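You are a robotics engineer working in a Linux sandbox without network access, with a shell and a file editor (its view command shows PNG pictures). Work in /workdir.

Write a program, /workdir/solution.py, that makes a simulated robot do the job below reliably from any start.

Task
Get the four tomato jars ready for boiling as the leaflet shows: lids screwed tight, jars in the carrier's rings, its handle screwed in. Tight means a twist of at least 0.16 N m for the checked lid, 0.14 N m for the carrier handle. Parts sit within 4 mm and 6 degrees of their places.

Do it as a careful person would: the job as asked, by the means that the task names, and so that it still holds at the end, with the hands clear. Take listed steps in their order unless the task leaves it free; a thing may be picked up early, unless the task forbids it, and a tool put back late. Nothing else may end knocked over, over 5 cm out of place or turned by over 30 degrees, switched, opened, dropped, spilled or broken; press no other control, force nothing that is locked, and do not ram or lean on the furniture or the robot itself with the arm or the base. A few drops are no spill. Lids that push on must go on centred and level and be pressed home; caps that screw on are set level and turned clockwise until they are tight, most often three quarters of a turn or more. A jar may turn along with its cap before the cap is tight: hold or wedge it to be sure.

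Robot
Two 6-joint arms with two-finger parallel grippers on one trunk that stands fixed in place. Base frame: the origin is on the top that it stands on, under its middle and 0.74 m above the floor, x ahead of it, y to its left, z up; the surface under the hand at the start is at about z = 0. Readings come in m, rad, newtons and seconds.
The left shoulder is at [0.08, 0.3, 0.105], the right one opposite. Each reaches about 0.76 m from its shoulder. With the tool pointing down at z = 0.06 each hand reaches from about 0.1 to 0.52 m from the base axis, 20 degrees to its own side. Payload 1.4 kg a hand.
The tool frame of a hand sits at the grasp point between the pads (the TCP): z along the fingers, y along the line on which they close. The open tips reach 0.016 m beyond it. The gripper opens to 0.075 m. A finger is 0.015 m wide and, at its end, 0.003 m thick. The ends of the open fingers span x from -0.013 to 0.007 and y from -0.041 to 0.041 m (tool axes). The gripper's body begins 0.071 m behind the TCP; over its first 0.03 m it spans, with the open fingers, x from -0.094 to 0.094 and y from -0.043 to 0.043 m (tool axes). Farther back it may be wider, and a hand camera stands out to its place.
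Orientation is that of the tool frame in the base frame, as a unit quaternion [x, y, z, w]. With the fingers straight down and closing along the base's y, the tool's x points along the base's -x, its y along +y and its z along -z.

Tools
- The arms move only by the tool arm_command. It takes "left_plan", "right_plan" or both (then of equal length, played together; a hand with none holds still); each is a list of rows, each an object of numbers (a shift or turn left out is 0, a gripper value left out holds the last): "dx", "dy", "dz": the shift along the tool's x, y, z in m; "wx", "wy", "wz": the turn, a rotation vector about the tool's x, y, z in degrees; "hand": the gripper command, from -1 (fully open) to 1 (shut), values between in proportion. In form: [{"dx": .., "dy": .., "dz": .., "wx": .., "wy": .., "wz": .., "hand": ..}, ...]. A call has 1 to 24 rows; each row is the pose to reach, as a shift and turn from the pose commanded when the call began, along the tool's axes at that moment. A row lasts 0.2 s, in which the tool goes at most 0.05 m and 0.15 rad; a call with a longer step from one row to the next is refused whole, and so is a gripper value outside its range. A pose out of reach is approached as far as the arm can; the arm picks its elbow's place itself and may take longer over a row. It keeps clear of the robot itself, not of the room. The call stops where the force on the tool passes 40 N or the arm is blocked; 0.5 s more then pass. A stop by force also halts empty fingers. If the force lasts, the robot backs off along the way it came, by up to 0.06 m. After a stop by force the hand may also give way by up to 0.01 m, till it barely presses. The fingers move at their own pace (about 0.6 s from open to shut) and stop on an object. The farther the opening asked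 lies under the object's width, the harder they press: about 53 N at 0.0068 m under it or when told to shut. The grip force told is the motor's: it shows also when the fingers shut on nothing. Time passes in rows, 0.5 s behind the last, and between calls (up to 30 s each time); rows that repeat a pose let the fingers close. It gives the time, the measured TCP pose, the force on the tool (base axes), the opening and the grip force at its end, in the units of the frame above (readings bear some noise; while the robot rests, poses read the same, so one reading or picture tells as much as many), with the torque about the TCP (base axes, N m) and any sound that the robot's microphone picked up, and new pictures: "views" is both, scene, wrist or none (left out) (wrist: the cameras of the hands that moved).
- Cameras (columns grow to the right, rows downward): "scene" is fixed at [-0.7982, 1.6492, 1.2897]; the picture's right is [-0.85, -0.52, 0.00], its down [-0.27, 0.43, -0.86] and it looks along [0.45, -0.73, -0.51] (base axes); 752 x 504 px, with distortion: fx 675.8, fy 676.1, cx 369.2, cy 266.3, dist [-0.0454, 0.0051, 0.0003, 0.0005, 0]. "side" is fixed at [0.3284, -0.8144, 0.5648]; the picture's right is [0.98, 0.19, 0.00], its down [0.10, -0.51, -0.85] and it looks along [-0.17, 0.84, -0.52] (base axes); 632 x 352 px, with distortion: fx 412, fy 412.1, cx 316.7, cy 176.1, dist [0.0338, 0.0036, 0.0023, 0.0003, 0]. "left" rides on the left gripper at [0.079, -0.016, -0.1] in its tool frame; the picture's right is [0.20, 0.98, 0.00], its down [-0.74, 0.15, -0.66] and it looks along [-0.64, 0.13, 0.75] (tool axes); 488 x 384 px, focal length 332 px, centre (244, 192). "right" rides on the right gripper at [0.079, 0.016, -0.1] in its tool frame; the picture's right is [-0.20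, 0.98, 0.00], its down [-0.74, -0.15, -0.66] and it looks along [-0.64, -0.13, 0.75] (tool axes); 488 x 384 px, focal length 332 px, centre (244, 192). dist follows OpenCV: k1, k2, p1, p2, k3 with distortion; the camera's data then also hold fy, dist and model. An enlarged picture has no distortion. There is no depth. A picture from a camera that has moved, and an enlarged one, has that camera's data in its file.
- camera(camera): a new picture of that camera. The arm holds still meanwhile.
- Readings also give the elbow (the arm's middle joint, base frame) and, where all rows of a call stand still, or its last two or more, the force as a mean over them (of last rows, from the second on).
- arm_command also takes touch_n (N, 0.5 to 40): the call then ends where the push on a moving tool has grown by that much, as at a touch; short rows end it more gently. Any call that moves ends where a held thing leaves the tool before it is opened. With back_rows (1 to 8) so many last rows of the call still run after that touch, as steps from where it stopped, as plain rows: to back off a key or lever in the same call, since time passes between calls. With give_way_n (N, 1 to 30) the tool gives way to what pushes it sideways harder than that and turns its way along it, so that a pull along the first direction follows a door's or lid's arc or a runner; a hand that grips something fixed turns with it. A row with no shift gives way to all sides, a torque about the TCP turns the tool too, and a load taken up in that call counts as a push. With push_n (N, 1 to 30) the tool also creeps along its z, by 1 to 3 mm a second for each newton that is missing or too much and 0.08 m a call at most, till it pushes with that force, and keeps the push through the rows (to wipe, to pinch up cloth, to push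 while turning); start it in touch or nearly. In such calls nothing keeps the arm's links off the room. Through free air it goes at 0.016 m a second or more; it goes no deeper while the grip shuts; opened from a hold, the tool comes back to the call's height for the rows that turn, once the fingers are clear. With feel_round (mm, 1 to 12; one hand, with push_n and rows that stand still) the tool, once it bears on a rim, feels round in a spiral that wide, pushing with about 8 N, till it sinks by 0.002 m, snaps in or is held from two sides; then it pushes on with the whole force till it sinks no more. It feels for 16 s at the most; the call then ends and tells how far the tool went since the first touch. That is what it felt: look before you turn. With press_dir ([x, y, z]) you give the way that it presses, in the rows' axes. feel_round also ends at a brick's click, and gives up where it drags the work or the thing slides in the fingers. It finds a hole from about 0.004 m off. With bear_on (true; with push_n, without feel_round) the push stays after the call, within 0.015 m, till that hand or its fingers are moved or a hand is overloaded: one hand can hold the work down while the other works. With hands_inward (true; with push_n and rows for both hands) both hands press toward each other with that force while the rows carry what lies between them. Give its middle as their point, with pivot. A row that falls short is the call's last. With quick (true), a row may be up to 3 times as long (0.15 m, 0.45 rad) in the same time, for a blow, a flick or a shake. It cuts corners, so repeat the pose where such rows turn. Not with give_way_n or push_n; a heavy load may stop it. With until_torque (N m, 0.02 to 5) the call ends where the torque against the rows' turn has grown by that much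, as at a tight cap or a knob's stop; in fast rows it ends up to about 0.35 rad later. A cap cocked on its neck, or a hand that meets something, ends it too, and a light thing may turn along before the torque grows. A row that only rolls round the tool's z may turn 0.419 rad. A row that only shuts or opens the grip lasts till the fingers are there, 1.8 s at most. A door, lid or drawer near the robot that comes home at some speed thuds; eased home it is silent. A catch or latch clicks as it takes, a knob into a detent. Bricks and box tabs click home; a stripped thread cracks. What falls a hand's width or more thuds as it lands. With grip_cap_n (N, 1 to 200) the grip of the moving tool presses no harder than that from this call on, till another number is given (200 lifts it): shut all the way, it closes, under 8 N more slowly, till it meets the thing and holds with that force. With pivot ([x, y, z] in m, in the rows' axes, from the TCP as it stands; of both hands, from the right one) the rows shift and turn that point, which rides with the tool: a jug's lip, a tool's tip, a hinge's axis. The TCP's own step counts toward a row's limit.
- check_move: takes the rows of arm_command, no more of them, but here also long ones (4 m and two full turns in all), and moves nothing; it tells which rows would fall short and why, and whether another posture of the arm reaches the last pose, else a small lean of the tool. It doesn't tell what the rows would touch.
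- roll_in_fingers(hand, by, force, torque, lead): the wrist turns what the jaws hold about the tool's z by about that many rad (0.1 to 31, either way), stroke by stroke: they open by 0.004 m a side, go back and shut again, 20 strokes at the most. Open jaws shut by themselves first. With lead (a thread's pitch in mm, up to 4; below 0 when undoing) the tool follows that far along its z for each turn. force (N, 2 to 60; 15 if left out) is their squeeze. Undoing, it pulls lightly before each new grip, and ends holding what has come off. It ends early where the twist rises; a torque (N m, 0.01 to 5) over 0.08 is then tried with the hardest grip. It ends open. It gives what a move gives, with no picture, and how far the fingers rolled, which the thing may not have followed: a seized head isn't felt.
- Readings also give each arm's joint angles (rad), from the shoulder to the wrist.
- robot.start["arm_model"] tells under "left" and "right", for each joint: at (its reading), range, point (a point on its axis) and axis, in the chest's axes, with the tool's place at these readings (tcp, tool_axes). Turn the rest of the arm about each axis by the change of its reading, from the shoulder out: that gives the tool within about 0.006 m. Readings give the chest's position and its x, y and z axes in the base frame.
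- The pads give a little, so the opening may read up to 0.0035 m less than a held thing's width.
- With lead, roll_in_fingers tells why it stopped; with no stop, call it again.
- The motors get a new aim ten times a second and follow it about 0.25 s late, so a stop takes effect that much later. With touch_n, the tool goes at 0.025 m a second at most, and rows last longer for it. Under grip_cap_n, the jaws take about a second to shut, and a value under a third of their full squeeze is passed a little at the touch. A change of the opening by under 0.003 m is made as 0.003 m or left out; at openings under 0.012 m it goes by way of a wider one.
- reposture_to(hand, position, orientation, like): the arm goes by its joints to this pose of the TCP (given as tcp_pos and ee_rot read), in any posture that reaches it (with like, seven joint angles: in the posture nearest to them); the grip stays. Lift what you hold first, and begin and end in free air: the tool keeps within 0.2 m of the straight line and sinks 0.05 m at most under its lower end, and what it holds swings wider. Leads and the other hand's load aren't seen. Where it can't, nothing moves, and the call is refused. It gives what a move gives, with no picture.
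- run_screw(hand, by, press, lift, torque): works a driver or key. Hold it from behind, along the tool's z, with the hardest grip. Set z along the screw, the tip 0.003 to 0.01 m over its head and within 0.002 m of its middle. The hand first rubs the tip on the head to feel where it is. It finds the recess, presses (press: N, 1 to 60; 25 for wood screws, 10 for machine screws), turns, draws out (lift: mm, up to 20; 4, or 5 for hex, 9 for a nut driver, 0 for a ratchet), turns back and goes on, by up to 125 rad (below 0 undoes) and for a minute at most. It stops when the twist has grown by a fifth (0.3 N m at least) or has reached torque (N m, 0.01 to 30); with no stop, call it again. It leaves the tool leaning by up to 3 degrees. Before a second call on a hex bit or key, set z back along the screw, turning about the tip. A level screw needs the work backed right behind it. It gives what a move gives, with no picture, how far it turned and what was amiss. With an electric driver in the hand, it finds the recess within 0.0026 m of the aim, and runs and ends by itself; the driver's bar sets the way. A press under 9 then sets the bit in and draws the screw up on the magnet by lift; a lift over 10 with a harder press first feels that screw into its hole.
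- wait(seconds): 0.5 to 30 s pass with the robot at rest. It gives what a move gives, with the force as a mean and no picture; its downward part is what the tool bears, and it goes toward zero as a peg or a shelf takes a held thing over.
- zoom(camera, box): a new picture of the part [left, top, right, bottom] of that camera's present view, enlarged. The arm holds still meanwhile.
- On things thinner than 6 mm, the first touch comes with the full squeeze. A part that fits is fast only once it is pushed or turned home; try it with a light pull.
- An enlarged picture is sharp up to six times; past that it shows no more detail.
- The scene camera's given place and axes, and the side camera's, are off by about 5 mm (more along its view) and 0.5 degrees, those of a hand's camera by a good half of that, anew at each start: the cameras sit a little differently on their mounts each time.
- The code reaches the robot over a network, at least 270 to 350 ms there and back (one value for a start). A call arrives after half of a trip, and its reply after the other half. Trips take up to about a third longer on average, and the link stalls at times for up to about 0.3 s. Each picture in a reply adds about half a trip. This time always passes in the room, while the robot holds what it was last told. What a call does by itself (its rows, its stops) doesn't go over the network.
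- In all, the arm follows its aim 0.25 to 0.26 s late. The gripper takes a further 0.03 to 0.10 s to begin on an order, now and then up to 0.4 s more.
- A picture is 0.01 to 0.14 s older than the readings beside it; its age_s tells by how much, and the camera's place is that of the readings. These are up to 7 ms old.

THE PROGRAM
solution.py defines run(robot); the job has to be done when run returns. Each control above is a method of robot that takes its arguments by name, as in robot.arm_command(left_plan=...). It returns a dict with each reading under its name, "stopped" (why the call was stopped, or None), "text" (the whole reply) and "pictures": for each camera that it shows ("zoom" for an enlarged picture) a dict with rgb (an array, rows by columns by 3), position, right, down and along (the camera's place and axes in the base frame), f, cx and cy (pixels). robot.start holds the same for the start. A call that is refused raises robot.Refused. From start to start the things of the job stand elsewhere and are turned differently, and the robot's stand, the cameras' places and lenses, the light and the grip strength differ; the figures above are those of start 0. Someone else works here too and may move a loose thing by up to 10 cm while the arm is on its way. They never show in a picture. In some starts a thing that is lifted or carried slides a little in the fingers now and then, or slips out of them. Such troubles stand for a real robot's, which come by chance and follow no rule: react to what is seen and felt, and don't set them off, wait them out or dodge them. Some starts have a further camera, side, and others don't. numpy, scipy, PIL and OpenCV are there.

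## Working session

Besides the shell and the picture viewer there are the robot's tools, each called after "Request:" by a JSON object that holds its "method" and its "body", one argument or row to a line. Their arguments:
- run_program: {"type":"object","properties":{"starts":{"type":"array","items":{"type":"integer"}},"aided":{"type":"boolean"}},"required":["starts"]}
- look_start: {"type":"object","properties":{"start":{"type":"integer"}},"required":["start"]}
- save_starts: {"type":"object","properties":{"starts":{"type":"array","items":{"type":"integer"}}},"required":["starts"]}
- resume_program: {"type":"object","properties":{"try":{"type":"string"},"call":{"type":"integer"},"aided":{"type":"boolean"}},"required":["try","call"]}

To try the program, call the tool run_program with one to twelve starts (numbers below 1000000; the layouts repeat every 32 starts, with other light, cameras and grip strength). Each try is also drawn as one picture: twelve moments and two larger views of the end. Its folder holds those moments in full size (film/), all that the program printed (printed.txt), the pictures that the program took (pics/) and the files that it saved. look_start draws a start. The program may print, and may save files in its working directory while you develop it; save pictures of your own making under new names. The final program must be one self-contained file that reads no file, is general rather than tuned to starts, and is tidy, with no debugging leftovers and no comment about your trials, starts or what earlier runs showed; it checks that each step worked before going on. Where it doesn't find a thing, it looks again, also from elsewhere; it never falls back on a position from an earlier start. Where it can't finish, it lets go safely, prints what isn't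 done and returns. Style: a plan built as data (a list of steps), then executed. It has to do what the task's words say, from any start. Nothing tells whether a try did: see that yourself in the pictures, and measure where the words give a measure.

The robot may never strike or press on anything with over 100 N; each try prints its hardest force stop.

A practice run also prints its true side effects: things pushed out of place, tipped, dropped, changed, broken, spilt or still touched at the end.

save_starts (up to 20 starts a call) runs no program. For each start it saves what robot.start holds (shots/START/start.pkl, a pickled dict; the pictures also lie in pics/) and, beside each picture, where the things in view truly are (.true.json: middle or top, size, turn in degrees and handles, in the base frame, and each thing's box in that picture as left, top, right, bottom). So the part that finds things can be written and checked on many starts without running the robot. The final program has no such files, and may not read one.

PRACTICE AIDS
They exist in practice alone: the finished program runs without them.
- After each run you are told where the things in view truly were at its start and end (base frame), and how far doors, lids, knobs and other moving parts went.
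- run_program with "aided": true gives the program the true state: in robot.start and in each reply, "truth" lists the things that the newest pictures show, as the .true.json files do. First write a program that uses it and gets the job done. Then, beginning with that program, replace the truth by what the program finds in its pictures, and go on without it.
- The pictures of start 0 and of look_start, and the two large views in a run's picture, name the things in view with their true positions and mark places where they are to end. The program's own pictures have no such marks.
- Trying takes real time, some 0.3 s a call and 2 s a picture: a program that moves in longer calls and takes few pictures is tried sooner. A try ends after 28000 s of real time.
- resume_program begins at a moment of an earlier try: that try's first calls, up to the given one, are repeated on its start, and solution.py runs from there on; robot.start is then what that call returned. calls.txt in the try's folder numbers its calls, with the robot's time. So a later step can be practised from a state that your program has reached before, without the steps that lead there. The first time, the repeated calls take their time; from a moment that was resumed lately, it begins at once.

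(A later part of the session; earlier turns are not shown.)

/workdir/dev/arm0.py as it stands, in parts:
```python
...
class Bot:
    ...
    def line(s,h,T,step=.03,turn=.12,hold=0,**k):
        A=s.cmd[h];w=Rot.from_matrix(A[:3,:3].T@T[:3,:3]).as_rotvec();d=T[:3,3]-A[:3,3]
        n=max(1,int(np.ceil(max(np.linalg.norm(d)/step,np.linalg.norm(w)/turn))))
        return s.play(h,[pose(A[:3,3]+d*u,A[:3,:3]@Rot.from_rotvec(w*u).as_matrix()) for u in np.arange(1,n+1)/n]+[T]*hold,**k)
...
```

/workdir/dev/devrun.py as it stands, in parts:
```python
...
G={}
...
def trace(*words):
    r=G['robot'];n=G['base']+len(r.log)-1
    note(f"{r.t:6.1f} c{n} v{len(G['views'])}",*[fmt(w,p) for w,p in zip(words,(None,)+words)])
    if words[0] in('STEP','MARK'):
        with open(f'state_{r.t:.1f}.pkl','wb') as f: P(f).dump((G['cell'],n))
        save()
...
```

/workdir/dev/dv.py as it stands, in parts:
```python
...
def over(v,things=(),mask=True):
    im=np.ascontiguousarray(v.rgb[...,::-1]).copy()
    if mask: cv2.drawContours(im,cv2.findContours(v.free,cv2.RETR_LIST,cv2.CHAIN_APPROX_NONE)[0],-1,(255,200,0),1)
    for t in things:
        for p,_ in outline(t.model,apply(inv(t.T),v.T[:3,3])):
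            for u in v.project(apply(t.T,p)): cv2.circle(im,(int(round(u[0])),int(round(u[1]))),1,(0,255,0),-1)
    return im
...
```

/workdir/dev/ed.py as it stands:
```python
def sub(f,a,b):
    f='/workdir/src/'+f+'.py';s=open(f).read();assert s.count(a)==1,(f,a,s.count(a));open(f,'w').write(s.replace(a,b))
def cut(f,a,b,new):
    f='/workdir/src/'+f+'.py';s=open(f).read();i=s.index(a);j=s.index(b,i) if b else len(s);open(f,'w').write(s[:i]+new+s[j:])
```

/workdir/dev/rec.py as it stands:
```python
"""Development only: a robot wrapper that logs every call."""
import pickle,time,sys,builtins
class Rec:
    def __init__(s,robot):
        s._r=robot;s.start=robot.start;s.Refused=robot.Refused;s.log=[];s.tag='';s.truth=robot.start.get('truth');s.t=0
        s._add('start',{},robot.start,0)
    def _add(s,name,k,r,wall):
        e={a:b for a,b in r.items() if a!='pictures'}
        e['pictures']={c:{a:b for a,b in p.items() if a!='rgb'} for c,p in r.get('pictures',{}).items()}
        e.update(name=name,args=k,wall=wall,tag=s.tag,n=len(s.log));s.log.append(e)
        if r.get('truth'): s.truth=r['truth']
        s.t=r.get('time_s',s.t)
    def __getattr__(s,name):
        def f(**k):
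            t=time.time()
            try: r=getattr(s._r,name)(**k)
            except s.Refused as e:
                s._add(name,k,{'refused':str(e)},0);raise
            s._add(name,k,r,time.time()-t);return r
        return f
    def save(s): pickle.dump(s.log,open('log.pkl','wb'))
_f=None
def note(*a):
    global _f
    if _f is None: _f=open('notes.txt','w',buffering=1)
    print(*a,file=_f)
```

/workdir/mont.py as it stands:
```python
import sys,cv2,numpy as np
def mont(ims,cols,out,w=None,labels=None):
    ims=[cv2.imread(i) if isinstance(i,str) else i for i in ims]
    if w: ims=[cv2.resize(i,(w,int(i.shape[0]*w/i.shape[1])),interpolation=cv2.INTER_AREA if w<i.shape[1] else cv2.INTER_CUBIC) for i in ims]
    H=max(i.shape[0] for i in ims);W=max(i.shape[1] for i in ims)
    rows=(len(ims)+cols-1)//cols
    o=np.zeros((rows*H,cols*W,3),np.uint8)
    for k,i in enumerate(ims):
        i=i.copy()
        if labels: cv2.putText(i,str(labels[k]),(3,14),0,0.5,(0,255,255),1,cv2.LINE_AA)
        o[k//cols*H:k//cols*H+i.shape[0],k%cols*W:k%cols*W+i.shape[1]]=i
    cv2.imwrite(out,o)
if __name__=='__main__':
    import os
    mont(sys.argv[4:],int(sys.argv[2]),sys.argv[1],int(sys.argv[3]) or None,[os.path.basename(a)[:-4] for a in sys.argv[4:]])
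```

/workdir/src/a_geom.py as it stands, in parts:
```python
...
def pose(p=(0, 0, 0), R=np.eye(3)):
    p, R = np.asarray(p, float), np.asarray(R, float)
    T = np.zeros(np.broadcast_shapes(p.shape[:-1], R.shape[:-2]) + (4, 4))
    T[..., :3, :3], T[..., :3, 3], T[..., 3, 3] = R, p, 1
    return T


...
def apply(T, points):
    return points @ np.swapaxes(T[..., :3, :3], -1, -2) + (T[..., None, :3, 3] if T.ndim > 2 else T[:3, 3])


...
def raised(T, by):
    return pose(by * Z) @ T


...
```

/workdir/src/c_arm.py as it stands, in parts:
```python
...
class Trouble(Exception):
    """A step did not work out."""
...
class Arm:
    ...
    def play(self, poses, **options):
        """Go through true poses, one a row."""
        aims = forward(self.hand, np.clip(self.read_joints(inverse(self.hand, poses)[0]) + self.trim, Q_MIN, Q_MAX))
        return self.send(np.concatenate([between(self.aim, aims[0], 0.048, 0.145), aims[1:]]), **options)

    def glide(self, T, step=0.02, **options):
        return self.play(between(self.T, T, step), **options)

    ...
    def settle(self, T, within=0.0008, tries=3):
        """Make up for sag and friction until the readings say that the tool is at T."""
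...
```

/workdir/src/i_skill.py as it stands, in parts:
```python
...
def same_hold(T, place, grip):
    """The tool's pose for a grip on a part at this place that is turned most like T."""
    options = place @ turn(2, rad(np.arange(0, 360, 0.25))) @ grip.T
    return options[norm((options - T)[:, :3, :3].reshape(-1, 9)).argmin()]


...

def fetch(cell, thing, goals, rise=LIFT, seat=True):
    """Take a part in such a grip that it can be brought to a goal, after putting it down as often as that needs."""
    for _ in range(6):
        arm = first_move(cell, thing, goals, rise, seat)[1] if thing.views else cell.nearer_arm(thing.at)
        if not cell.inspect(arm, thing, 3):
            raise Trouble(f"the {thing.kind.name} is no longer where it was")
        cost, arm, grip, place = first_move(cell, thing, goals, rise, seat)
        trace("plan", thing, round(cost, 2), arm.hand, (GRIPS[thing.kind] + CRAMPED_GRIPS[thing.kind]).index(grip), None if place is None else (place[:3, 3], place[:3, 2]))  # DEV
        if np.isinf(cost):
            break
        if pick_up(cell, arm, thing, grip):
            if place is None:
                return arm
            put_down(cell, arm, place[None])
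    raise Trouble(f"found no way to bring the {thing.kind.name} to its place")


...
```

Request:
{"method": "resume_program", "body": {
  "try": "015_start15",
  "call": 466,
  "aided": true
}}

```text
start 15: the program ran to its end; ended at 1221 s after 220 calls; force stops 0; side effects: bm handle is still touched; picture: runs/020_start15/film.png
truly, at the start (base frame, m): jar carrier middle [0.285, 0.069, 0.016], turned 99.0 degrees; tomato jar middle [0.221, 0.398, 0.051], turned 19.0 degrees; tomato jar middle [0.275, 0.229, 0.051], turned 128.0 degrees; tomato jar middle [0.219, 0.307, 0.051], turned -3.0 degrees; tomato jar middle [0.419, 0.262, 0.051], turned 124.0 degrees; checked lid middle [0.306, -0.192, 0.016], turned -81.0 degrees; checked lid middle [0.231, -0.184, 0.016], turned 176.0 degrees; checked lid middle [0.42, -0.101, 0.016], turned 12.0 degrees; checked lid middle [0.444, -0.243, 0.016], turned 9.0 degrees; carrier handle middle [0.368, -0.229, 0.019], turned -146.0 degrees; jar board middle [0.3, 0.327, 0.005], turned -83.0 degrees; lid board middle [0.346, -0.162, 0.011], turned -93.0 degrees; trivet base middle [0.575, 0.417, 0.011], turned -90.0 degrees; preserves leaflet middle [0.595, 0.077, 0.133], turned -90.0 degrees
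truly, at the end (base frame, m): jar carrier middle [0.283, 0.067, 0.016], turned 98.0 degrees; tomato jar middle [0.236, 0.103, 0.05], turned 176.0 degrees; tomato jar middle [0.327, 0.031, 0.05], turned -47.0 degrees; tomato jar middle [0.317, 0.11, 0.05], turned 70.0 degrees; tomato jar middle [0.247, 0.019, 0.05], turned -50.0 degrees; checked lid middle [0.317, 0.11, 0.087], turned 58.0 degrees; checked lid middle [0.247, 0.019, 0.087], turned -100.0 degrees; checked lid middle [0.327, 0.031, 0.087], turned -144.0 degrees; checked lid middle [0.236, 0.103, 0.087], turned 102.0 degrees; carrier handle middle [0.282, 0.065, 0.098], turned -149.0 degrees; lid board middle [0.346, -0.162, 0.011], turned -93.0 degrees; jar board middle [0.3, 0.327, 0.005], turned -83.0 degrees; preserves leaflet middle [0.595, 0.077, 0.133], turned -90.0 degrees
.8]
[-3.   1.7] [-4.4  2.2 28.5] [-4.1  1.7 10. ] - [0.276, 0.069, 0.08] 7 [-0.7 -0.2  0.4]
[-3.  -1.7] [-3.1 -2.9 28.6] [-3.  -2.1 10.8] - [0.276, 0.065, 0.081] 7 [-2.8 -1.3  1.9]
[3.  1.7] [ 2.8  1.  28.1] [ 8.4  8.5 20.3] - [0.285, 0.072, 0.091] 7 [0.1 0.  4.9]
[ 3.  -1.7] [ 2.1 -1.4 28.2] [ 4.6 -1.2 18. ] T [0.282, 0.063, 0.088] 10 [-0.8 -1.4 -1.2]
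[-2.   3.5] [-2.5  3.  29.1] [-2.6  2.7 10.8] - [0.276, 0.068, 0.081] 9 [ 0.  -0.5  1. ]
[-2.  -3.5] [-2.1 -4.1 29. ] [ 1.3 -1.6 28.3] T [0.277, 0.063, 0.099] 10 [ 0.   0.5 -2.1]
[2.  3.5] [ 1.1  3.2 27. ] [1.2 3.  9.2] - [0.278, 0.068, 0.08] 11 [ 0.  -0.1  1.7]
[ 2.  -3.5] [ 1.6 -4.7 28.5] [ 2.  -1.1 24.3] T [0.28, 0.064, 0.094] 9 [ 1.3  0.5 -4.8]
[-4.  0.] [-5.2 -0.5 28.9] [-2.8 -0.7 13.5] - [0.275, 0.066, 0.084] 8 [ 0. -1.  1.]
[4. 0.] [ 3.9  0.  28.8] [ 8.8  6.  20.4] - [0.285, 0.07, 0.092] 8 [-0.5 -1.9  6.1]
[-1.   5.2] [-0.9  6.3 29.1] [-1.6  5.3 10.8] - [0.277, 0.071, 0.081] 9 [ 0.4 -0.1  0.9]
[1.  5.2] [ 0.6  4.8 28.2] [ 0.3  4.8 10.9] - [0.278, 0.071, 0.081] 9 [0.4 2.2 0.5]
[-1.  -5.2] [-1.7 -5.6 28.8] [ 2.2 -0.7 28.1] T [0.278, 0.063, 0.098] 10 [ 0.5  0.3 -2. ]
[ 1.  -5.2] [ 0.8 -5.3 28.2] [ 3.2 -3.5 28. ] T [0.278, 0.061, 0.099] 11 [ 1.3  1.4 -1.4]
[-4.   3.5] [-4.6  2.9 27.3] [-0.5  6.3 26.6] T [0.274, 0.069, 0.098] 13 [ 1.4 -0.1 -1.8]
[-4.  -3.5] [-6.  -0.5 29.2] [-4.2  1.2 28.6] T [0.269, 0.064, 0.099] 14 [-0.3  0.6 -2.6]
[4.  3.5] [ 3.5  2.9 27.2] [ 4.5  4.9 12.7] - [0.278, 0.07, 0.084] 13 [-0.6  1.3  1. ]
[ 4.  -3.5] [ 3.6 -3.1 29.2] [ 6.6  2.2 24.9] T [0.282, 0.065, 0.096] 12 [ 1.8  1.  -3.3]
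[-5.   1.7] [-5.4  1.3 27.8] [-2.9  4.4 27.2] T [0.273, 0.068, 0.098] 11 [ 1.  -0.2 -2.3]
[-5.  -1.7] [-5.6 -2.5 28.7] [-2.6  0.1 28.2] T [0.271, 0.064, 0.099] 12 [ 0.9  5.5 -1.7]
[5.  1.7] [ 4.5  0.5 27.3] [ 4.8  2.7 12.8] - [0.28, 0.067, 0.084] 13 [0.3 0.3 1.7]
[ 5.  -1.7] [ 5.7 -3.  29.4] [ 6.8 -1.6 17. ] T [0.282, 0.063, 0.088] 11 [-0.3  1.3  2.1]
[-3.   5.2] [-2.1  4.3 29. ] [ 1.5  6.  28. ] T [0.276, 0.07, 0.099] 11 [ 0.   0.6 -2.3]
[-3.  -5.2] [-2.9 -3.7 28.8] [ 0.2 -1.8 28.4] T [0.273, 0.062, 0.099] 13 [ 1.1  4.1 -0.8]
[3.  5.2] [ 3.3  4.7 27.6] [4.3 5.5 9.8] - [0.279, 0.071, 0.081] 12 [-0.7 -0.3  1.2]
[ 3.  -5.2] [ 2.9 -5.4 29.6] [ 5.2 -0.2 27.3] T [0.28, 0.064, 0.098] 11 [-0.3  1.7 -3.9]
[-6.  0.] [-6.5 -1.5 28.3] [-4.4  2.2 27.9] T [0.272, 0.067, 0.098] 11 [ 0.1  0.2 -2.4]
[6. 0.] [ 5.5 -0.6 27.4] [ 6.7  0.2 13.4] - [0.281, 0.065, 0.085] 12 [-1.  -1.5  4.5]
[0.283, 0.067, 0.016]
t 1221 cpu 3
```

```bash
cd /workdir && cat runs/020_start15/printed.txt | cut -c1-140; cut -c1-170 runs/020_start15/notes.txt
```

```text
centre [285.5  68.3] [284.1  68.   85.9] [0.285, 0.069, 0.016]
[0. 0.] [-0.5  0.5 28.1] [ 1.3  0.6 14.3] T [0.285, 0.069, 0.084] 0 [-1.6 -2.2  0.2]
[-1.   1.7] [-0.5  1.9 30.6] [ 4.4  5.8 20.7] - [0.288, 0.072, 0.091] 2 [-0.6 -1.5  5.3]
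[-1.  -1.7] [-1.2 -2.1 28.3] [ 1.8 -0.4 13.9] - [0.285, 0.069, 0.084] 0 [-1.8 -2.   4.5]
[1.  1.7] [ 0.6  0.9 28.7] [ 3.6  2.9 21.4] T [0.287, 0.071, 0.091] 0 [ 0.3  2.8 -0.7]
[ 1.  -1.7] [ 1.1 -2.3 28.1] [ 3.4 -0.3 19.4] T [0.285, 0.067, 0.089] 2 [ 1.1 -0.7 -3. ]
[-2.  0.] [-2.   0.3 28.7] [ 2.6  5.6 20.5] - [0.285, 0.07, 0.091] 2 [-0.2 -1.8  5.7]
[2. 0.] [ 2.1  0.7 28.8] [ 4.1  3.1 21.7] T [0.285, 0.07, 0.091] 3 [-0.9  0.9 -1.6]
[0.  3.5] [-0.1  3.5 28.6] [ 4.3  8.8 21.5] T [0.285, 0.075, 0.091] 3 [ 0.2  0.4 -1.3]
[ 0.  -3.5] [-0.3 -3.1 27.8] [ 4.7  2.2 20.5] - [0.284, 0.066, 0.091] 5 [-0.5 -1.3  5.8]
[-3.   1.7] [-4.4  2.2 28.5] [-4.1  1.7 10. ] - [0.276, 0.069, 0.08] 7 [-0.7 -0.2  0.4]
[-3.  -1.7] [-3.1 -2.9 28.6] [-3.  -2.1 10.8] - [0.276, 0.065, 0.081] 7 [-2.8 -1.3  1.9]
[3.  1.7] [ 2.8  1.  28.1] [ 8.4  8.5 20.3] - [0.285, 0.072, 0.091] 7 [0.1 0.  4.9]
[ 3.  -1.7] [ 2.1 -1.4 28.2] [ 4.6 -1.2 18. ] T [0.282, 0.063, 0.088] 10 [-0.8 -1.4 -1.2]
[-2.   3.5] [-2.5  3.  29.1] [-2.6  2.7 10.8] - [0.276, 0.068, 0.081] 9 [ 0.  -0.5  1. ]
[-2.  -3.5] [-2.1 -4.1 29. ] [ 1.3 -1.6 28.3] T [0.277, 0.063, 0.099] 10 [ 0.   0.5 -2.1]
[2.  3.5] [ 1.1  3.2 27. ] [1.2 3.  9.2] - [0.278, 0.068, 0.08] 11 [ 0.  -0.1  1.7]
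[ 2.  -3.5] [ 1.6 -4.7 28.5] [ 2.  -1.1 24.3] T [0.28, 0.064, 0.094] 9 [ 1.3  0.5 -4.8]
[-4.  0.] [-5.2 -0.5 28.9] [-2.8 -0.7 13.5] - [0.275, 0.066, 0.084] 8 [ 0. -1.  1.]
[4. 0.] [ 3.9  0.  28.8] [ 8.8  6.  20.4] - [0.285, 0.07, 0.092] 8 [-0.5 -1.9  6.1]
[-1.   5.2] [-0.9  6.3 29.1] [-1.6  5.3 10.8] - [0.277, 0.071, 0.081] 9 [ 0.4 -0.1  0.9]
[1.  5.2] [ 0.6  4.8 28.2] [ 0.3  4.8 10.9] - [0.278, 0.071, 0.081] 9 [0.4 2.2 0.5]
[-1.  -5.2] [-1.7 -5.6 28.8] [ 2.2 -0.7 28.1] T [0.278, 0.063, 0.098] 10 [ 0.5  0.3 -2. ]
[ 1.  -5.2] [ 0.8 -5.3 28.2] [ 3.2 -3.5 28. ] T [0.278, 0.061, 0.099] 11 [ 1.3  1.4 -1.4]
[-4.   3.5] [-4.6  2.9 27.3] [-0.5  6.3 26.6] T [0.274, 0.069, 0.098] 13 [ 1.4 -0.1 -1.8]
[-4.  -3.5] [-6.  -0.5 29.2] [-4.2  1.2 28.6] T [0.269, 0.064, 0.099] 14 [-0.3  0.6 -2.6]
[4.  3.5] [ 3.5  2.9 27.2] [ 4.5  4.9 12.7] - [0.278, 0.07, 0.084] 13 [-0.6  1.3  1. ]
[ 4.  -3.5] [ 3.6 -3.1 29.2] [ 6.6  2.2 24.9] T [0.282, 0.065, 0.096] 12 [ 1.8  1.  -3.3]
[-5.   1.7] [-5.4  1.3 27.8] [-2.9  4.4 27.2] T [0.273, 0.068, 0.098] 11 [ 1.  -0.2 -2.3]
[-5.  -1.7] [-5.6 -2.5 28.7] [-2.6  0.1 28.2] T [0.271, 0.064, 0.099] 12 [ 0.9  5.5 -1.7]
[5.  1.7] [ 4.5  0.5 27.3] [ 4.8  2.7 12.8] - [0.28, 0.067, 0.084] 13 [0.3 0.3 1.7]
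[ 5.  -1.7] [ 5.7 -3.  29.4] [ 6.8 -1.6 17. ] T [0.282, 0.063, 0.088] 11 [-0.3  1.3  2.1]
[-3.   5.2] [-2.1  4.3 29. ] [ 1.5  6.  28. ] T [0.276, 0.07, 0.099] 11 [ 0.   0.6 -2.3]
[-3.  -5.2] [-2.9 -3.7 28.8] [ 0.2 -1.8 28.4] T [0.273, 0.062, 0.099] 13 [ 1.1  4.1 -0.8]
[3.  5.2] [ 3.3  4.7 27.6] [4.3 5.5 9.8] - [0.279, 0.071, 0.081] 12 [-0.7 -0.3  1.2]
[ 3.  -5.2] [ 2.9 -5.4 29.6] [ 5.2 -0.2 27.3] T [0.28, 0.064, 0.098] 11 [-0.3  1.7 -3.9]
[-6.  0.] [-6.5 -1.5 28.3] [-4.4  2.2 27.9] T [0.272, 0.067, 0.098] 11 [ 0.1  0.2 -2.4]
[6. 0.] [ 5.5 -0.6 27.4] [ 6.7  0.2 13.4] - [0.281, 0.065, 0.085] 12 [-1.  -1.5  4.5]
[0.283, 0.067, 0.016]
t 1221 cpu 3
 940.6 c471 v2 inspect lid[330  32  86] t1 h19 err[ 1.4 -1.2 -1. ] tt0 ty-144 2 2 0.8
 946.3 c475 v4 inspect lid[249  25  86] t2 h79 err[ 0.1 -0.5 -0.8] tt0 ty-102 2 2 0.8
 952.7 c479 v6 inspect lid[319 112  86] t1 h-114 err[ 0.6 -0.9 -1.2] tt0 ty58 2 2 0.8
 958.2 c483 v8 inspect lid[238 103  86] t2 h69 err[ 1.4 -1.5 -1.2] tt0 ty103 2 2 0.78
 967.0 c488 v10 inspect handle[ 368 -230   19] t93 h-76 err[-0.4 -1.2  0.4] tt93 ty-146 2 2 0.58
 967.0 c488 v10 plan handle[ 368 -230   19] t93 h-76 err[-0.4 -1.2  0.4] tt93 ty-146 0.65 right 4 None
 976.4 c493 v11 at grip r[ 380.5 -283.8   21.8] F[-4.5  1.  -0.4] M0.03 w47.6 g0 off[-0.   0.  -0.3] 0.2deg
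 977.6 c494 v11 closed r[ 381.9 -283.6   22. ] F[-2.   0.2  0.3] M0.02 w30.8 g52
 986.1 c497 v12 in hand handle[284  66 178] t1 h85 err[-2.8  0.  -1.2] tt1 ty-156 False [ 0.  0.  0.  0. -0.  0.]
 993.9 c501 v12 hover r[279.   66.  155.9] F[ 0.4 -0.8 -2.4] M0.00 w30.8 g52 off[-0.3  0.  -0.2] 0.3deg
 993.9 c501 v12 MARK
```

```bash
cd /workdir/dev && python3 dv.py 3 020_15:7,9,10,11 && ls ../runs/020_start15/pics | tail -4
```

```text
552_right.json
552_right.png
557_scene.json
557_scene.png
```

View /workdir/v/a.png

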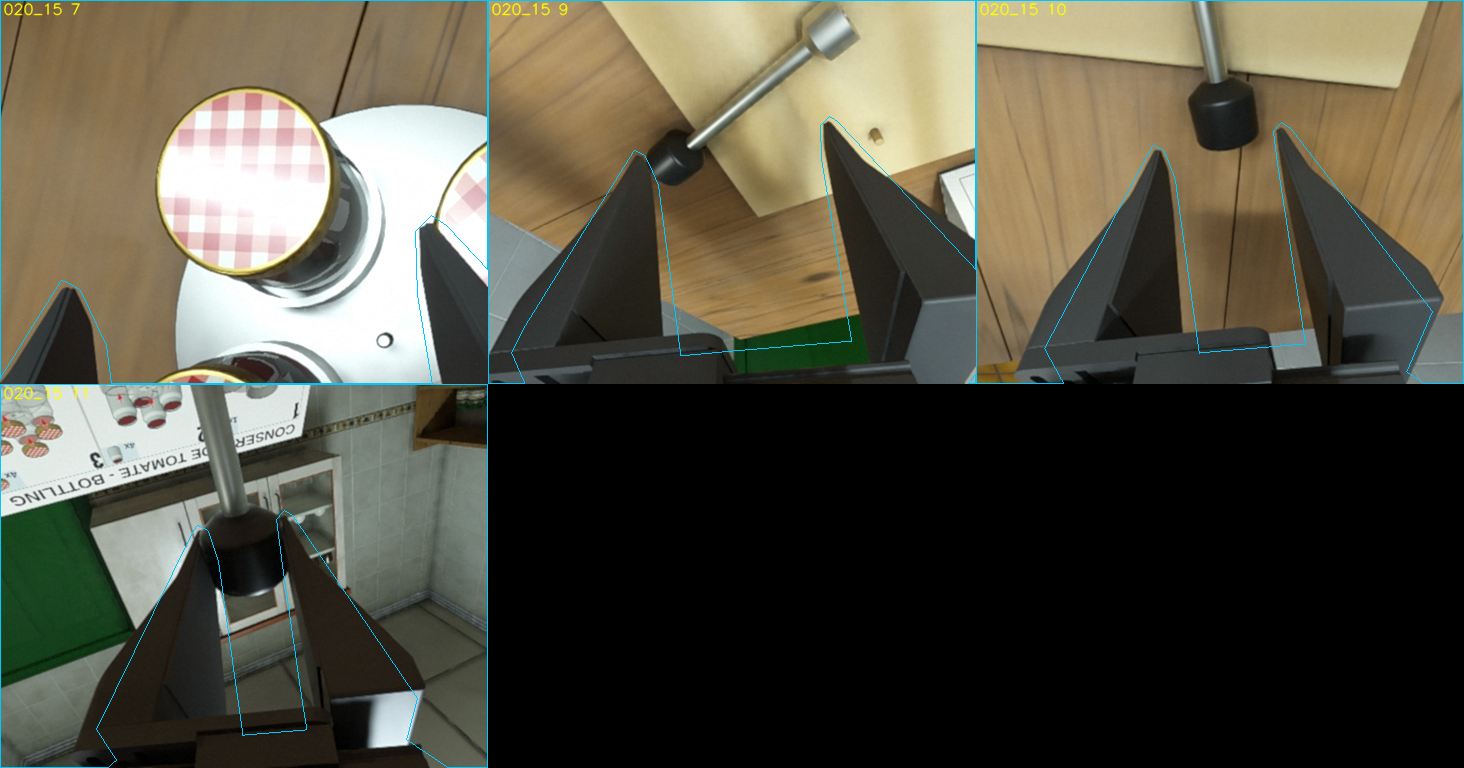

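```bash
cd /workdir/dev && tail -n +498 ../runs/020_start15/calls.txt | head -6 | cut -c1-150; head -3 ../runs/020_start15/calls.txt | cut -c1-150; python3 - <<'E'
from ed import *
sub('i_skill','''def fetch(''','''def find_stud(arm, T):
    """Lower the held handle toward T; where it bears on the stud's top, rub it lightly round until it drops over."""
    socket = apply(inv(arm.held.grip.T), -HANDLE_L / 2 * Z)
    angles = np.sqrt(np.arange(80) * 8.0)
    spiral = 0.00028 * angles[:, None] * rot(2, angles)[..., 0]
    height, k = 0.009, 0
    while k < len(spiral):
        above = apply(arm.T, socket)[2] - apply(T, socket)[2]
        trace("rub", k, round(height * 1e3, 1), (apply(arm.T, socket) - apply(T, socket)) * 1e3, arm.held.thing)  # DEV
        if above < 0.0035:
            return
        if above < height + 0.003:
            height -= 0.002
            rows = spiral[max(k - 1, 0)][None]
        else:
            rows, k = spiral[k:k + 5], k + 5
        if arm.play(pose(rows + height * Z) @ T):
            break
    raise Trouble("the handle did not find its stud")


def fetch(''')
E
cat > x4.py <<'E'
from devrun import *
def tr(r,n): return [x for x in r.truth if x['name']==n][0]
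@runner
def run(cell):
    r=G['robot'];arm=[a for a in cell.arms if a.held][0];grip=arm.held.grip;r.camera(camera='scene')
    place=pose([.2835,.0675,.084]);T=same_hold(arm.T,place,grip)
    def sock(): return (apply(arm.T@inv(grip.T),-HANDLE_L/2*Z)-[*place[:2,3],0])*1e3
    for p in [(3,0),(0,4),(-4,0),(-2,-4),(3,-3),(0,0),(4,4),(-4,3)]:
        here=pose([p[0]/1e3,p[1]/1e3,0])@T;arm.settle(raised(here,.013),.0005,4);a=sock();n=len(r.log);x0=tr(r,'carrier handle')
        try: find_stud(arm,here);ok='in'
        except Trouble: ok='NO'
        x=tr(r,'carrier handle');print(p,a,x0['centre'],x0['tilt'],ok,len(r.log)-n,sock(),x['centre'],x['tilt'],tr(r,'jar carrier')['centre'][:2])
        arm.glide(raised(T,.015),.01)
E
```

```text
498 990.6 s arm_command
499 991.7 s arm_command
500 992.8 s arm_command
501 993.9 s arm_command
502 994.3 s camera
503 995.5 s arm_command
1 1.7 s arm_command
2 3.6 s arm_command
3 6.5 s arm_command
```

Request:
{"method": "resume_program", "body": {
  "try": "020_start15",
  "call": 501,
  "aided": true
}}

```text
start 15: the program ran to its end; ended at 1218 s after 149 calls; force stops 0; side effects: bm handle is still touched; picture: runs/021_start15/film.png
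truly, at the start (base frame, m): jar carrier middle [0.285, 0.069, 0.016], turned 99.0 degrees; tomato jar middle [0.221, 0.398, 0.051], turned 19.0 degrees; tomato jar middle [0.275, 0.229, 0.051], turned 128.0 degrees; tomato jar middle [0.219, 0.307, 0.051], turned -3.0 degrees; tomato jar middle [0.419, 0.262, 0.051], turned 124.0 degrees; checked lid middle [0.306, -0.192, 0.016], turned -81.0 degrees; checked lid middle [0.231, -0.184, 0.016], turned 176.0 degrees; checked lid middle [0.42, -0.101, 0.016], turned 12.0 degrees; checked lid middle [0.444, -0.243, 0.016], turned 9.0 degrees; carrier handle middle [0.368, -0.229, 0.019], turned -146.0 degrees; jar board middle [0.3, 0.327, 0.005], turned -83.0 degrees; lid board middle [0.346, -0.162, 0.011], turned -93.0 degrees; trivet base middle [0.575, 0.417, 0.011], turned -90.0 degrees; preserves leaflet middle [0.595, 0.077, 0.133], turned -90.0 degrees
truly, at the end (base frame, m): jar carrier middle [0.285, 0.069, 0.016], turned 98.0 degrees; tomato jar middle [0.237, 0.105, 0.05], turned 177.0 degrees; tomato jar middle [0.329, 0.033, 0.05], turned -47.0 degrees; tomato jar middle [0.318, 0.113, 0.05], turned 70.0 degrees; tomato jar middle [0.249, 0.025, 0.05], turned -52.0 degrees; checked lid middle [0.318, 0.113, 0.087], turned 58.0 degrees; checked lid middle [0.249, 0.025, 0.087], turned -102.0 degrees; checked lid middle [0.329, 0.033, 0.087], turned -144.0 degrees; checked lid middle [0.237, 0.105, 0.087], turned 103.0 degrees; carrier handle middle [0.279, 0.067, 0.097], turned -154.0 degrees; lid board middle [0.346, -0.162, 0.011], turned -93.0 degrees; jar board middle [0.3, 0.327, 0.005], turned -83.0 degrees; preserves leaflet middle [0.595, 0.077, 0.133], turned -90.0 degrees
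(3, 0) [ 3.1 -0.4 26.9] [0.287, 0.069, 0.096] 0 in 18 [ 1.7 -0.6 18.4] [0.285, 0.068, 0.088] 1 [0.285, 0.069]
(0, 4) [ 0.6  4.  28.7] [0.286, 0.073, 0.098] 0 NO 20 [ 8.7  3.8 19.6] [0.289, 0.071, 0.09] 3 [0.285, 0.069]
(-4, 0) [-3.9 -0.4 28.2] [0.278, 0.067, 0.098] 3 in 17 [-8.2 -2.  18.1] [0.272, 0.066, 0.087] 4 [0.285, 0.069]
(-2, -4) [-1.6 -4.  29.4] [0.28, 0.063, 0.099] 4 in 15 [ 3.3 -0.6 18.5] [0.282, 0.064, 0.089] 8 [0.285, 0.069]
(3, -3) [ 3.2 -2.9 28.5] [0.281, 0.064, 0.098] 7 in 11 [ 1.7  0.2 17.5] [0.28, 0.064, 0.088] 7 [0.285, 0.069]
(0, 0) [-0.1 -0.2 28.3] [0.279, 0.066, 0.098] 8 in 4 [ 0.6 -0.6 17.2] [0.279, 0.066, 0.088] 8 [0.285, 0.069]
(4, 4) [ 3.8  4.4 27.9] [0.282, 0.071, 0.098] 8 NO 20 [13.5  6.5 20.6] [0.291, 0.072, 0.091] 7 [0.285, 0.069]
(-4, 3) [-3.2  2.8 28. ] [0.274, 0.069, 0.098] 8 in 4 [-2.3  2.7 16.8] [0.276, 0.069, 0.087] 8 [0.285, 0.069]
t 1218 cpu 1
```

```bash
cd /workdir && sed 's/handle\[.*err/ /' runs/021_start15/notes.txt | cut -c1-100 | head -90
```

```text
 998.8 c506 v0 rub 0 9.0 [ 0.1 -0.4 11.9]  [-2.8 -3.  81.8] tt0 ty-156
 999.9 c507 v0 rub 0 7.0 [ 0.7 -0.4  8.7]  [-2.8 -3.  84.8] tt0 ty-156
1001.0 c508 v0 rub 0 5.0 [ 1.  -0.2  6.6]  [-3.8 -3.  86.8] tt0 ty-156
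1002.1 c509 v0 rub 0 3.0 [1.5 1.3 6.4]  [-3.8 -4.  86.8] tt0 ty-156
1004.0 c510 v0 rub 5 3.0 [3.6 1.1 6.2]  [-5.8 -3.  86.8] tt1 ty-156
1005.9 c511 v0 rub 10 3.0 [2.2 4.  6.5]  [-5.8 -5.  86.8] tt1 ty-156
1007.7 c512 v0 rub 15 3.0 [ 1.6 -0.1  6.6]  [-2.8 -2.  86.8] tt1 ty-156
1009.6 c513 v0 rub 20 3.0 [ 5.3 -0.4  6.4]  [-6.8 -2.  86.8] tt1 ty-156
1011.5 c514 v0 rub 25 3.0 [3.2 5.6 6.3]  [-6.8 -7.  86.8] tt0 ty-156
1013.4 c515 v0 rub 30 3.0 [-1.1  3.5  6.6]  [-2.8 -5.  86.8] tt0 ty-156
1015.2 c516 v0 rub 35 3.0 [-0.9 -0.5  6.5]  [-1.8 -1.  86.8] tt1 ty-156
1017.1 c517 v0 rub 40 3.0 [ 3.1 -2.6  6.3]  [-4.8  1.  86.8] tt1 ty-156
1019.0 c518 v0 rub 45 3.0 [7.5 0.7 6.2]  [-8.8 -3.  86.8] tt0 ty-156
1020.9 c519 v0 rub 50 3.0 [5.5 4.9 6.6]  [-8.8 -6.  86.8] tt0 ty-156
1022.7 c520 v0 rub 55 3.0 [1.4 6.2 6.7]  [-4.8 -7.  86.8] tt0 ty-156
1024.6 c521 v0 rub 60 3.0 [-2.5  4.3  6.6]  [-0.8 -6.  86.8] tt0 ty-156
1026.5 c522 v0 rub 65 3.0 [-2.6 -0.3  5.5]  [ 0.2 -2.  87.8] tt1 ty-156
1027.6 c523 v0 rub 65 1.0 [-3.1 -0.5  4.5]  [ 1.2 -1.  88.8] tt1 ty-156
1029.5 c524 v0 rub 70 1.0 [-1.3 -0.6  3.4]  [-0.8 -2.  89.8] tt1 ty-155
1035.0 c529 v0 rub 0 9.0 [ 0.6 -0.  13.7]  [-1.8 -7.  79.8] tt0 ty-156
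1037.0 c530 v0 rub 5 9.0 [ 0.7 -2.8  8. ]  [-0.8 -5.  84.8] tt1 ty-156
1038.0 c531 v0 rub 5 7.0 [ 0.6 -2.   7.1]  [-0.8 -5.  85.8] tt0 ty-156
1039.1 c532 v0 rub 5 5.0 [ 1.  -0.8  6.1]  [-1.8 -6.  86.8] tt0 ty-156
1040.2 c533 v0 rub 5 3.0 [2.4 0.7 6.1]  [-1.8 -8.  86.8] tt0 ty-156
1042.1 c534 v0 rub 10 3.0 [0.8 3.4 6.2]  [-1.8 -9.  86.8] tt0 ty-156
1044.0 c535 v0 rub 15 3.0 [1.1 0.6 6.7]  [-0.8 -6.  86.8] tt0 ty-156
1045.8 c536 v0 rub 20 3.0 [3.9 0.3 6.3]  [-2.8 -7.  86.8] tt0 ty-156
1047.7 c537 v0 rub 25 3.0 [3.2 4.5 6.2]  [ -3.8 -10.   86.8] tt0 ty-156
1049.6 c538 v0 rub 30 3.0 [-0.7  5.   6.7]  [  0.2 -10.   86.8] tt0 ty-156
1051.5 c539 v0 rub 35 3.0 [-1.2  0.3  6.5]  [ 2.2 -7.  86.8] tt0 ty-156
1053.4 c540 v0 rub 40 3.0 [ 2.5 -1.   6.2]  [-0.8 -5.  86.8] tt0 ty-156
1055.2 c541 v0 rub 45 3.0 [6.2 1.9 6.2]  [-5.8 -8.  86.8] tt0 ty-156
1057.1 c542 v0 rub 50 3.0 [4.5 5.8 6.5]  [ -5.8 -11.   86.8] tt0 ty-156
1059.0 c543 v0 rub 55 3.0 [0.4 7.  6.3]  [ -1.8 -13.   86.8] tt0 ty-156
1060.9 c544 v0 rub 60 3.0 [-3.4  4.6  6.5]  [  3.2 -10.   86.8] tt0 ty-156
1062.8 c545 v0 rub 65 3.0 [-3.4 -0.3  6.5]  [ 5.2 -6.  86.8] tt0 ty-156
1064.7 c546 v0 rub 70 3.0 [ 0.  -2.   6.5]  [ 1.2 -4.  86.8] tt1 ty-156
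1066.5 c547 v0 rub 75 3.0 [ 4.1 -3.   5.3]  [-2.8 -4.  87.8] tt1 ty-156
1067.6 c548 v0 rub 75 1.0 [ 4.8 -2.4  5.1]  [-2.8 -4.  87.8] tt1 ty-156
1075.1 c554 v0 rub 0 9.0 [ 0.1 -0.4 13.2]  [ 6.2 -1.  79.8] tt3 ty-156
1077.0 c555 v0 rub 5 9.0 [ 1.6 -1.6 10.4]  [ 6.2  0.  82.8] tt3 ty-156
1078.0 c556 v0 rub 5 7.0 [ 1.5 -0.6  9.5]  [ 5.2 -1.  83.8] tt3 ty-156
1079.1 c557 v0 rub 5 5.0 [ 2.4 -0.9  6.6]  [ 5.2 -1.  85.8] tt3 ty-156
1080.2 c558 v0 rub 5 3.0 [1.4 0.8 6.6]  [ 4.2 -1.  85.8] tt3 ty-156
1082.1 c559 v0 rub 10 3.0 [1.  4.6 6.7]  [ 5.2 -4.  86.8] tt3 ty-156
1084.0 c560 v0 rub 15 3.0 [1.2 0.8 6.9]  [ 6.2 -2.  85.8] tt3 ty-156
1085.8 c561 v0 rub 20 3.0 [4.5 1.3 7.2]  [ 3.2 -2.  85.8] tt3 ty-156
1087.7 c562 v0 rub 25 3.0 [3.3 4.8 6.4]  [ 2.2 -4.  86.8] tt3 ty-156
1089.6 c563 v0 rub 30 3.0 [-1.2  4.8  7.1]  [ 7.2 -5.  85.8] tt3 ty-156
1091.5 c564 v0 rub 35 3.0 [-1.2 -0.2  7.2]  [ 9.2 -1.  85.8] tt3 ty-156
1093.3 c565 v0 rub 40 3.0 [ 2.4 -1.7  7.2]  [ 5.2  1.  85.8] tt3 ty-156
1095.2 c566 v0 rub 45 3.0 [6.9 0.8 6.3]  [ 0.2 -2.  86.8] tt3 ty-156
1097.1 c567 v0 rub 50 3.0 [5.1 5.6 6.6]  [ 0.2 -5.  86.8] tt3 ty-156
1099.0 c568 v0 rub 55 3.0 [0.5 7.  6.8]  [ 5.2 -7.  86.8] tt3 ty-156
1100.9 c569 v0 rub 60 3.0 [-5.1  2.9  5.6]  [10.2 -4.  87.8] tt3 ty-155
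1102.0 c570 v0 rub 60 1.0 [-5.5  2.8  4.4]  [11.2 -4.  88.8] tt3 ty-155
1103.8 c571 v0 rub 65 1.0 [-4.2 -2.   3.1]  [12.2  0.  90.8] tt4 ty-155
1109.4 c576 v0 rub 0 9.0 [ 0.4  0.  14.4]  [ 4.2  3.  78.8] tt4 ty-155
1111.3 c577 v0 rub 5 9.0 [ 0.6 -2.8  7.6]  [ 4.2  4.  85.8] tt4 ty-155
1112.4 c578 v0 rub 5 7.0 [ 0.6 -2.2  7.6]  [ 4.2  4.  85.8] tt4 ty-155
1113.5 c579 v0 rub 5 5.0 [ 1.3 -1.5  6.6]  [ 4.2  3.  85.8] tt4 ty-155
1114.5 c580 v0 rub 5 3.0 [2.4 0.9 6.3]  [ 3.2  2.  85.8] tt3 ty-155
1116.4 c581 v0 rub 10 3.0 [0.2 4.3 6.7]  [ 3.2  0.  85.8] tt3 ty-155
1118.3 c582 v0 rub 15 3.0 [-0.3  0.9  6.8]  [ 5.2  3.  85.8] tt3 ty-155
1120.2 c583 v0 rub 20 3.0 [3.1 1.2 6.6]  [ 2.2  2.  86.8] tt3 ty-155
1122.0 c584 v0 rub 25 3.0 [2.  5.6 6.3]  [ 1.2 -1.  86.8] tt3 ty-155
1123.9 c585 v0 rub 30 3.0 [-1.5  4.8  6.6]  [ 5.2 -1.  85.8] tt3 ty-155
1125.8 c586 v0 rub 35 3.0 [-2.3  1.2  6.8]  [ 7.2  3.  85.8] tt3 ty-155
1127.7 c587 v0 rub 40 3.0 [ 0.6 -1.5  4.8]  [ 5.2  4.  87.8] tt4 ty-155
1128.8 c588 v0 rub 40 1.0 [ 0.8 -1.5  4.3]  [ 5.2  4.  87.8] tt4 ty-155
1130.7 c589 v0 rub 45 1.0 [5.4 0.9 4. ]  [ 3.2  3.  88.8] tt7 ty-155
1132.5 c590 v0 rub 50 1.0 [4.8 3.2 3.7]  [ 2.2  2.  88.8] tt8 ty-155
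1133.6 c591 v0 rub 50 -1.0 [5.3 3.4 3.5]  [ 2.2  2.  88.8] tt8 ty-155
1139.3 c596 v0 rub 0 9.0 [ 0.2  0.1 13.5]  [ 3.2  2.  79.8] tt7 ty-154
1141.2 c597 v0 rub 5 9.0 [ 1.6 -0.  10.7]  [ 2.2  3.  81.8] tt7 ty-155
1142.3 c598 v0 rub 5 7.0 [ 1.7 -0.5  7.8]  [ 1.2  3.  84.8] tt7 ty-155
1143.4 c599 v0 rub 5 5.0 [ 1.8 -0.7  5.9]  [ 1.2  3.  86.8] tt7 ty-155
1144.4 c600 v0 rub 5 3.0 [ 1.2 -0.2  5. ]  [ 1.2  3.  87.8] tt7 ty-155
1145.5 c601 v0 rub 5 1.0 [ 2.  -0.2  4.8]  [ 1.2  3.  87.8] tt7 ty-154
1147.4 c602 v0 rub 10 1.0 [1.7 2.  4.7]  [ 1.2  3.  87.8] tt8 ty-155
1149.2 c603 v0 rub 15 1.0 [1.2 0.8 4.9]  [ 2.2  4.  87.8] tt7 ty-155
1151.1 c604 v0 rub 20 1.0 [3.5 0.5 4.1]  [ 1.2  3.  87.8] tt8 ty-154
1153.0 c605 v0 rub 25 1.0 [3.4 3.  4. ]  [ 0.2  2.  87.8] tt9 ty-155
1154.9 c606 v0 rub 30 1.0 [-1.   3.1  3.9]  [ 3.2  2.  88.8] tt7 ty-154
1155.9 c607 v0 rub 30 -1.0 [-1.3  3.2  2.5]  [ 4.2  2.  89.8] tt7 ty-154
1160.5 c611 v0 rub 0 9.0 [-0.1 -0.2 13.3]  [ 5.2  0.  79.8] tt8 ty-154
1162.4 c612 v0 rub 5 9.0 [ 0.9 -0.4  9.3]  [ 5.2  0.  83.8] tt8 ty-154
1163.5 c613 v0 rub 5 7.0 [ 0.7 -0.6  6.4]  [ 5.2  0.  85.8] tt8 ty-154
1164.6 c614 v0 rub 5 5.0 [ 0.4 -0.4  4.9]  [ 5.2  0.  87.8] tt8 ty-154
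1165.7 c615 v0 rub 5 3.0 [ 0.6 -0.6  2.2]  [ 5.2  0.  89.8] tt8 ty-153
```

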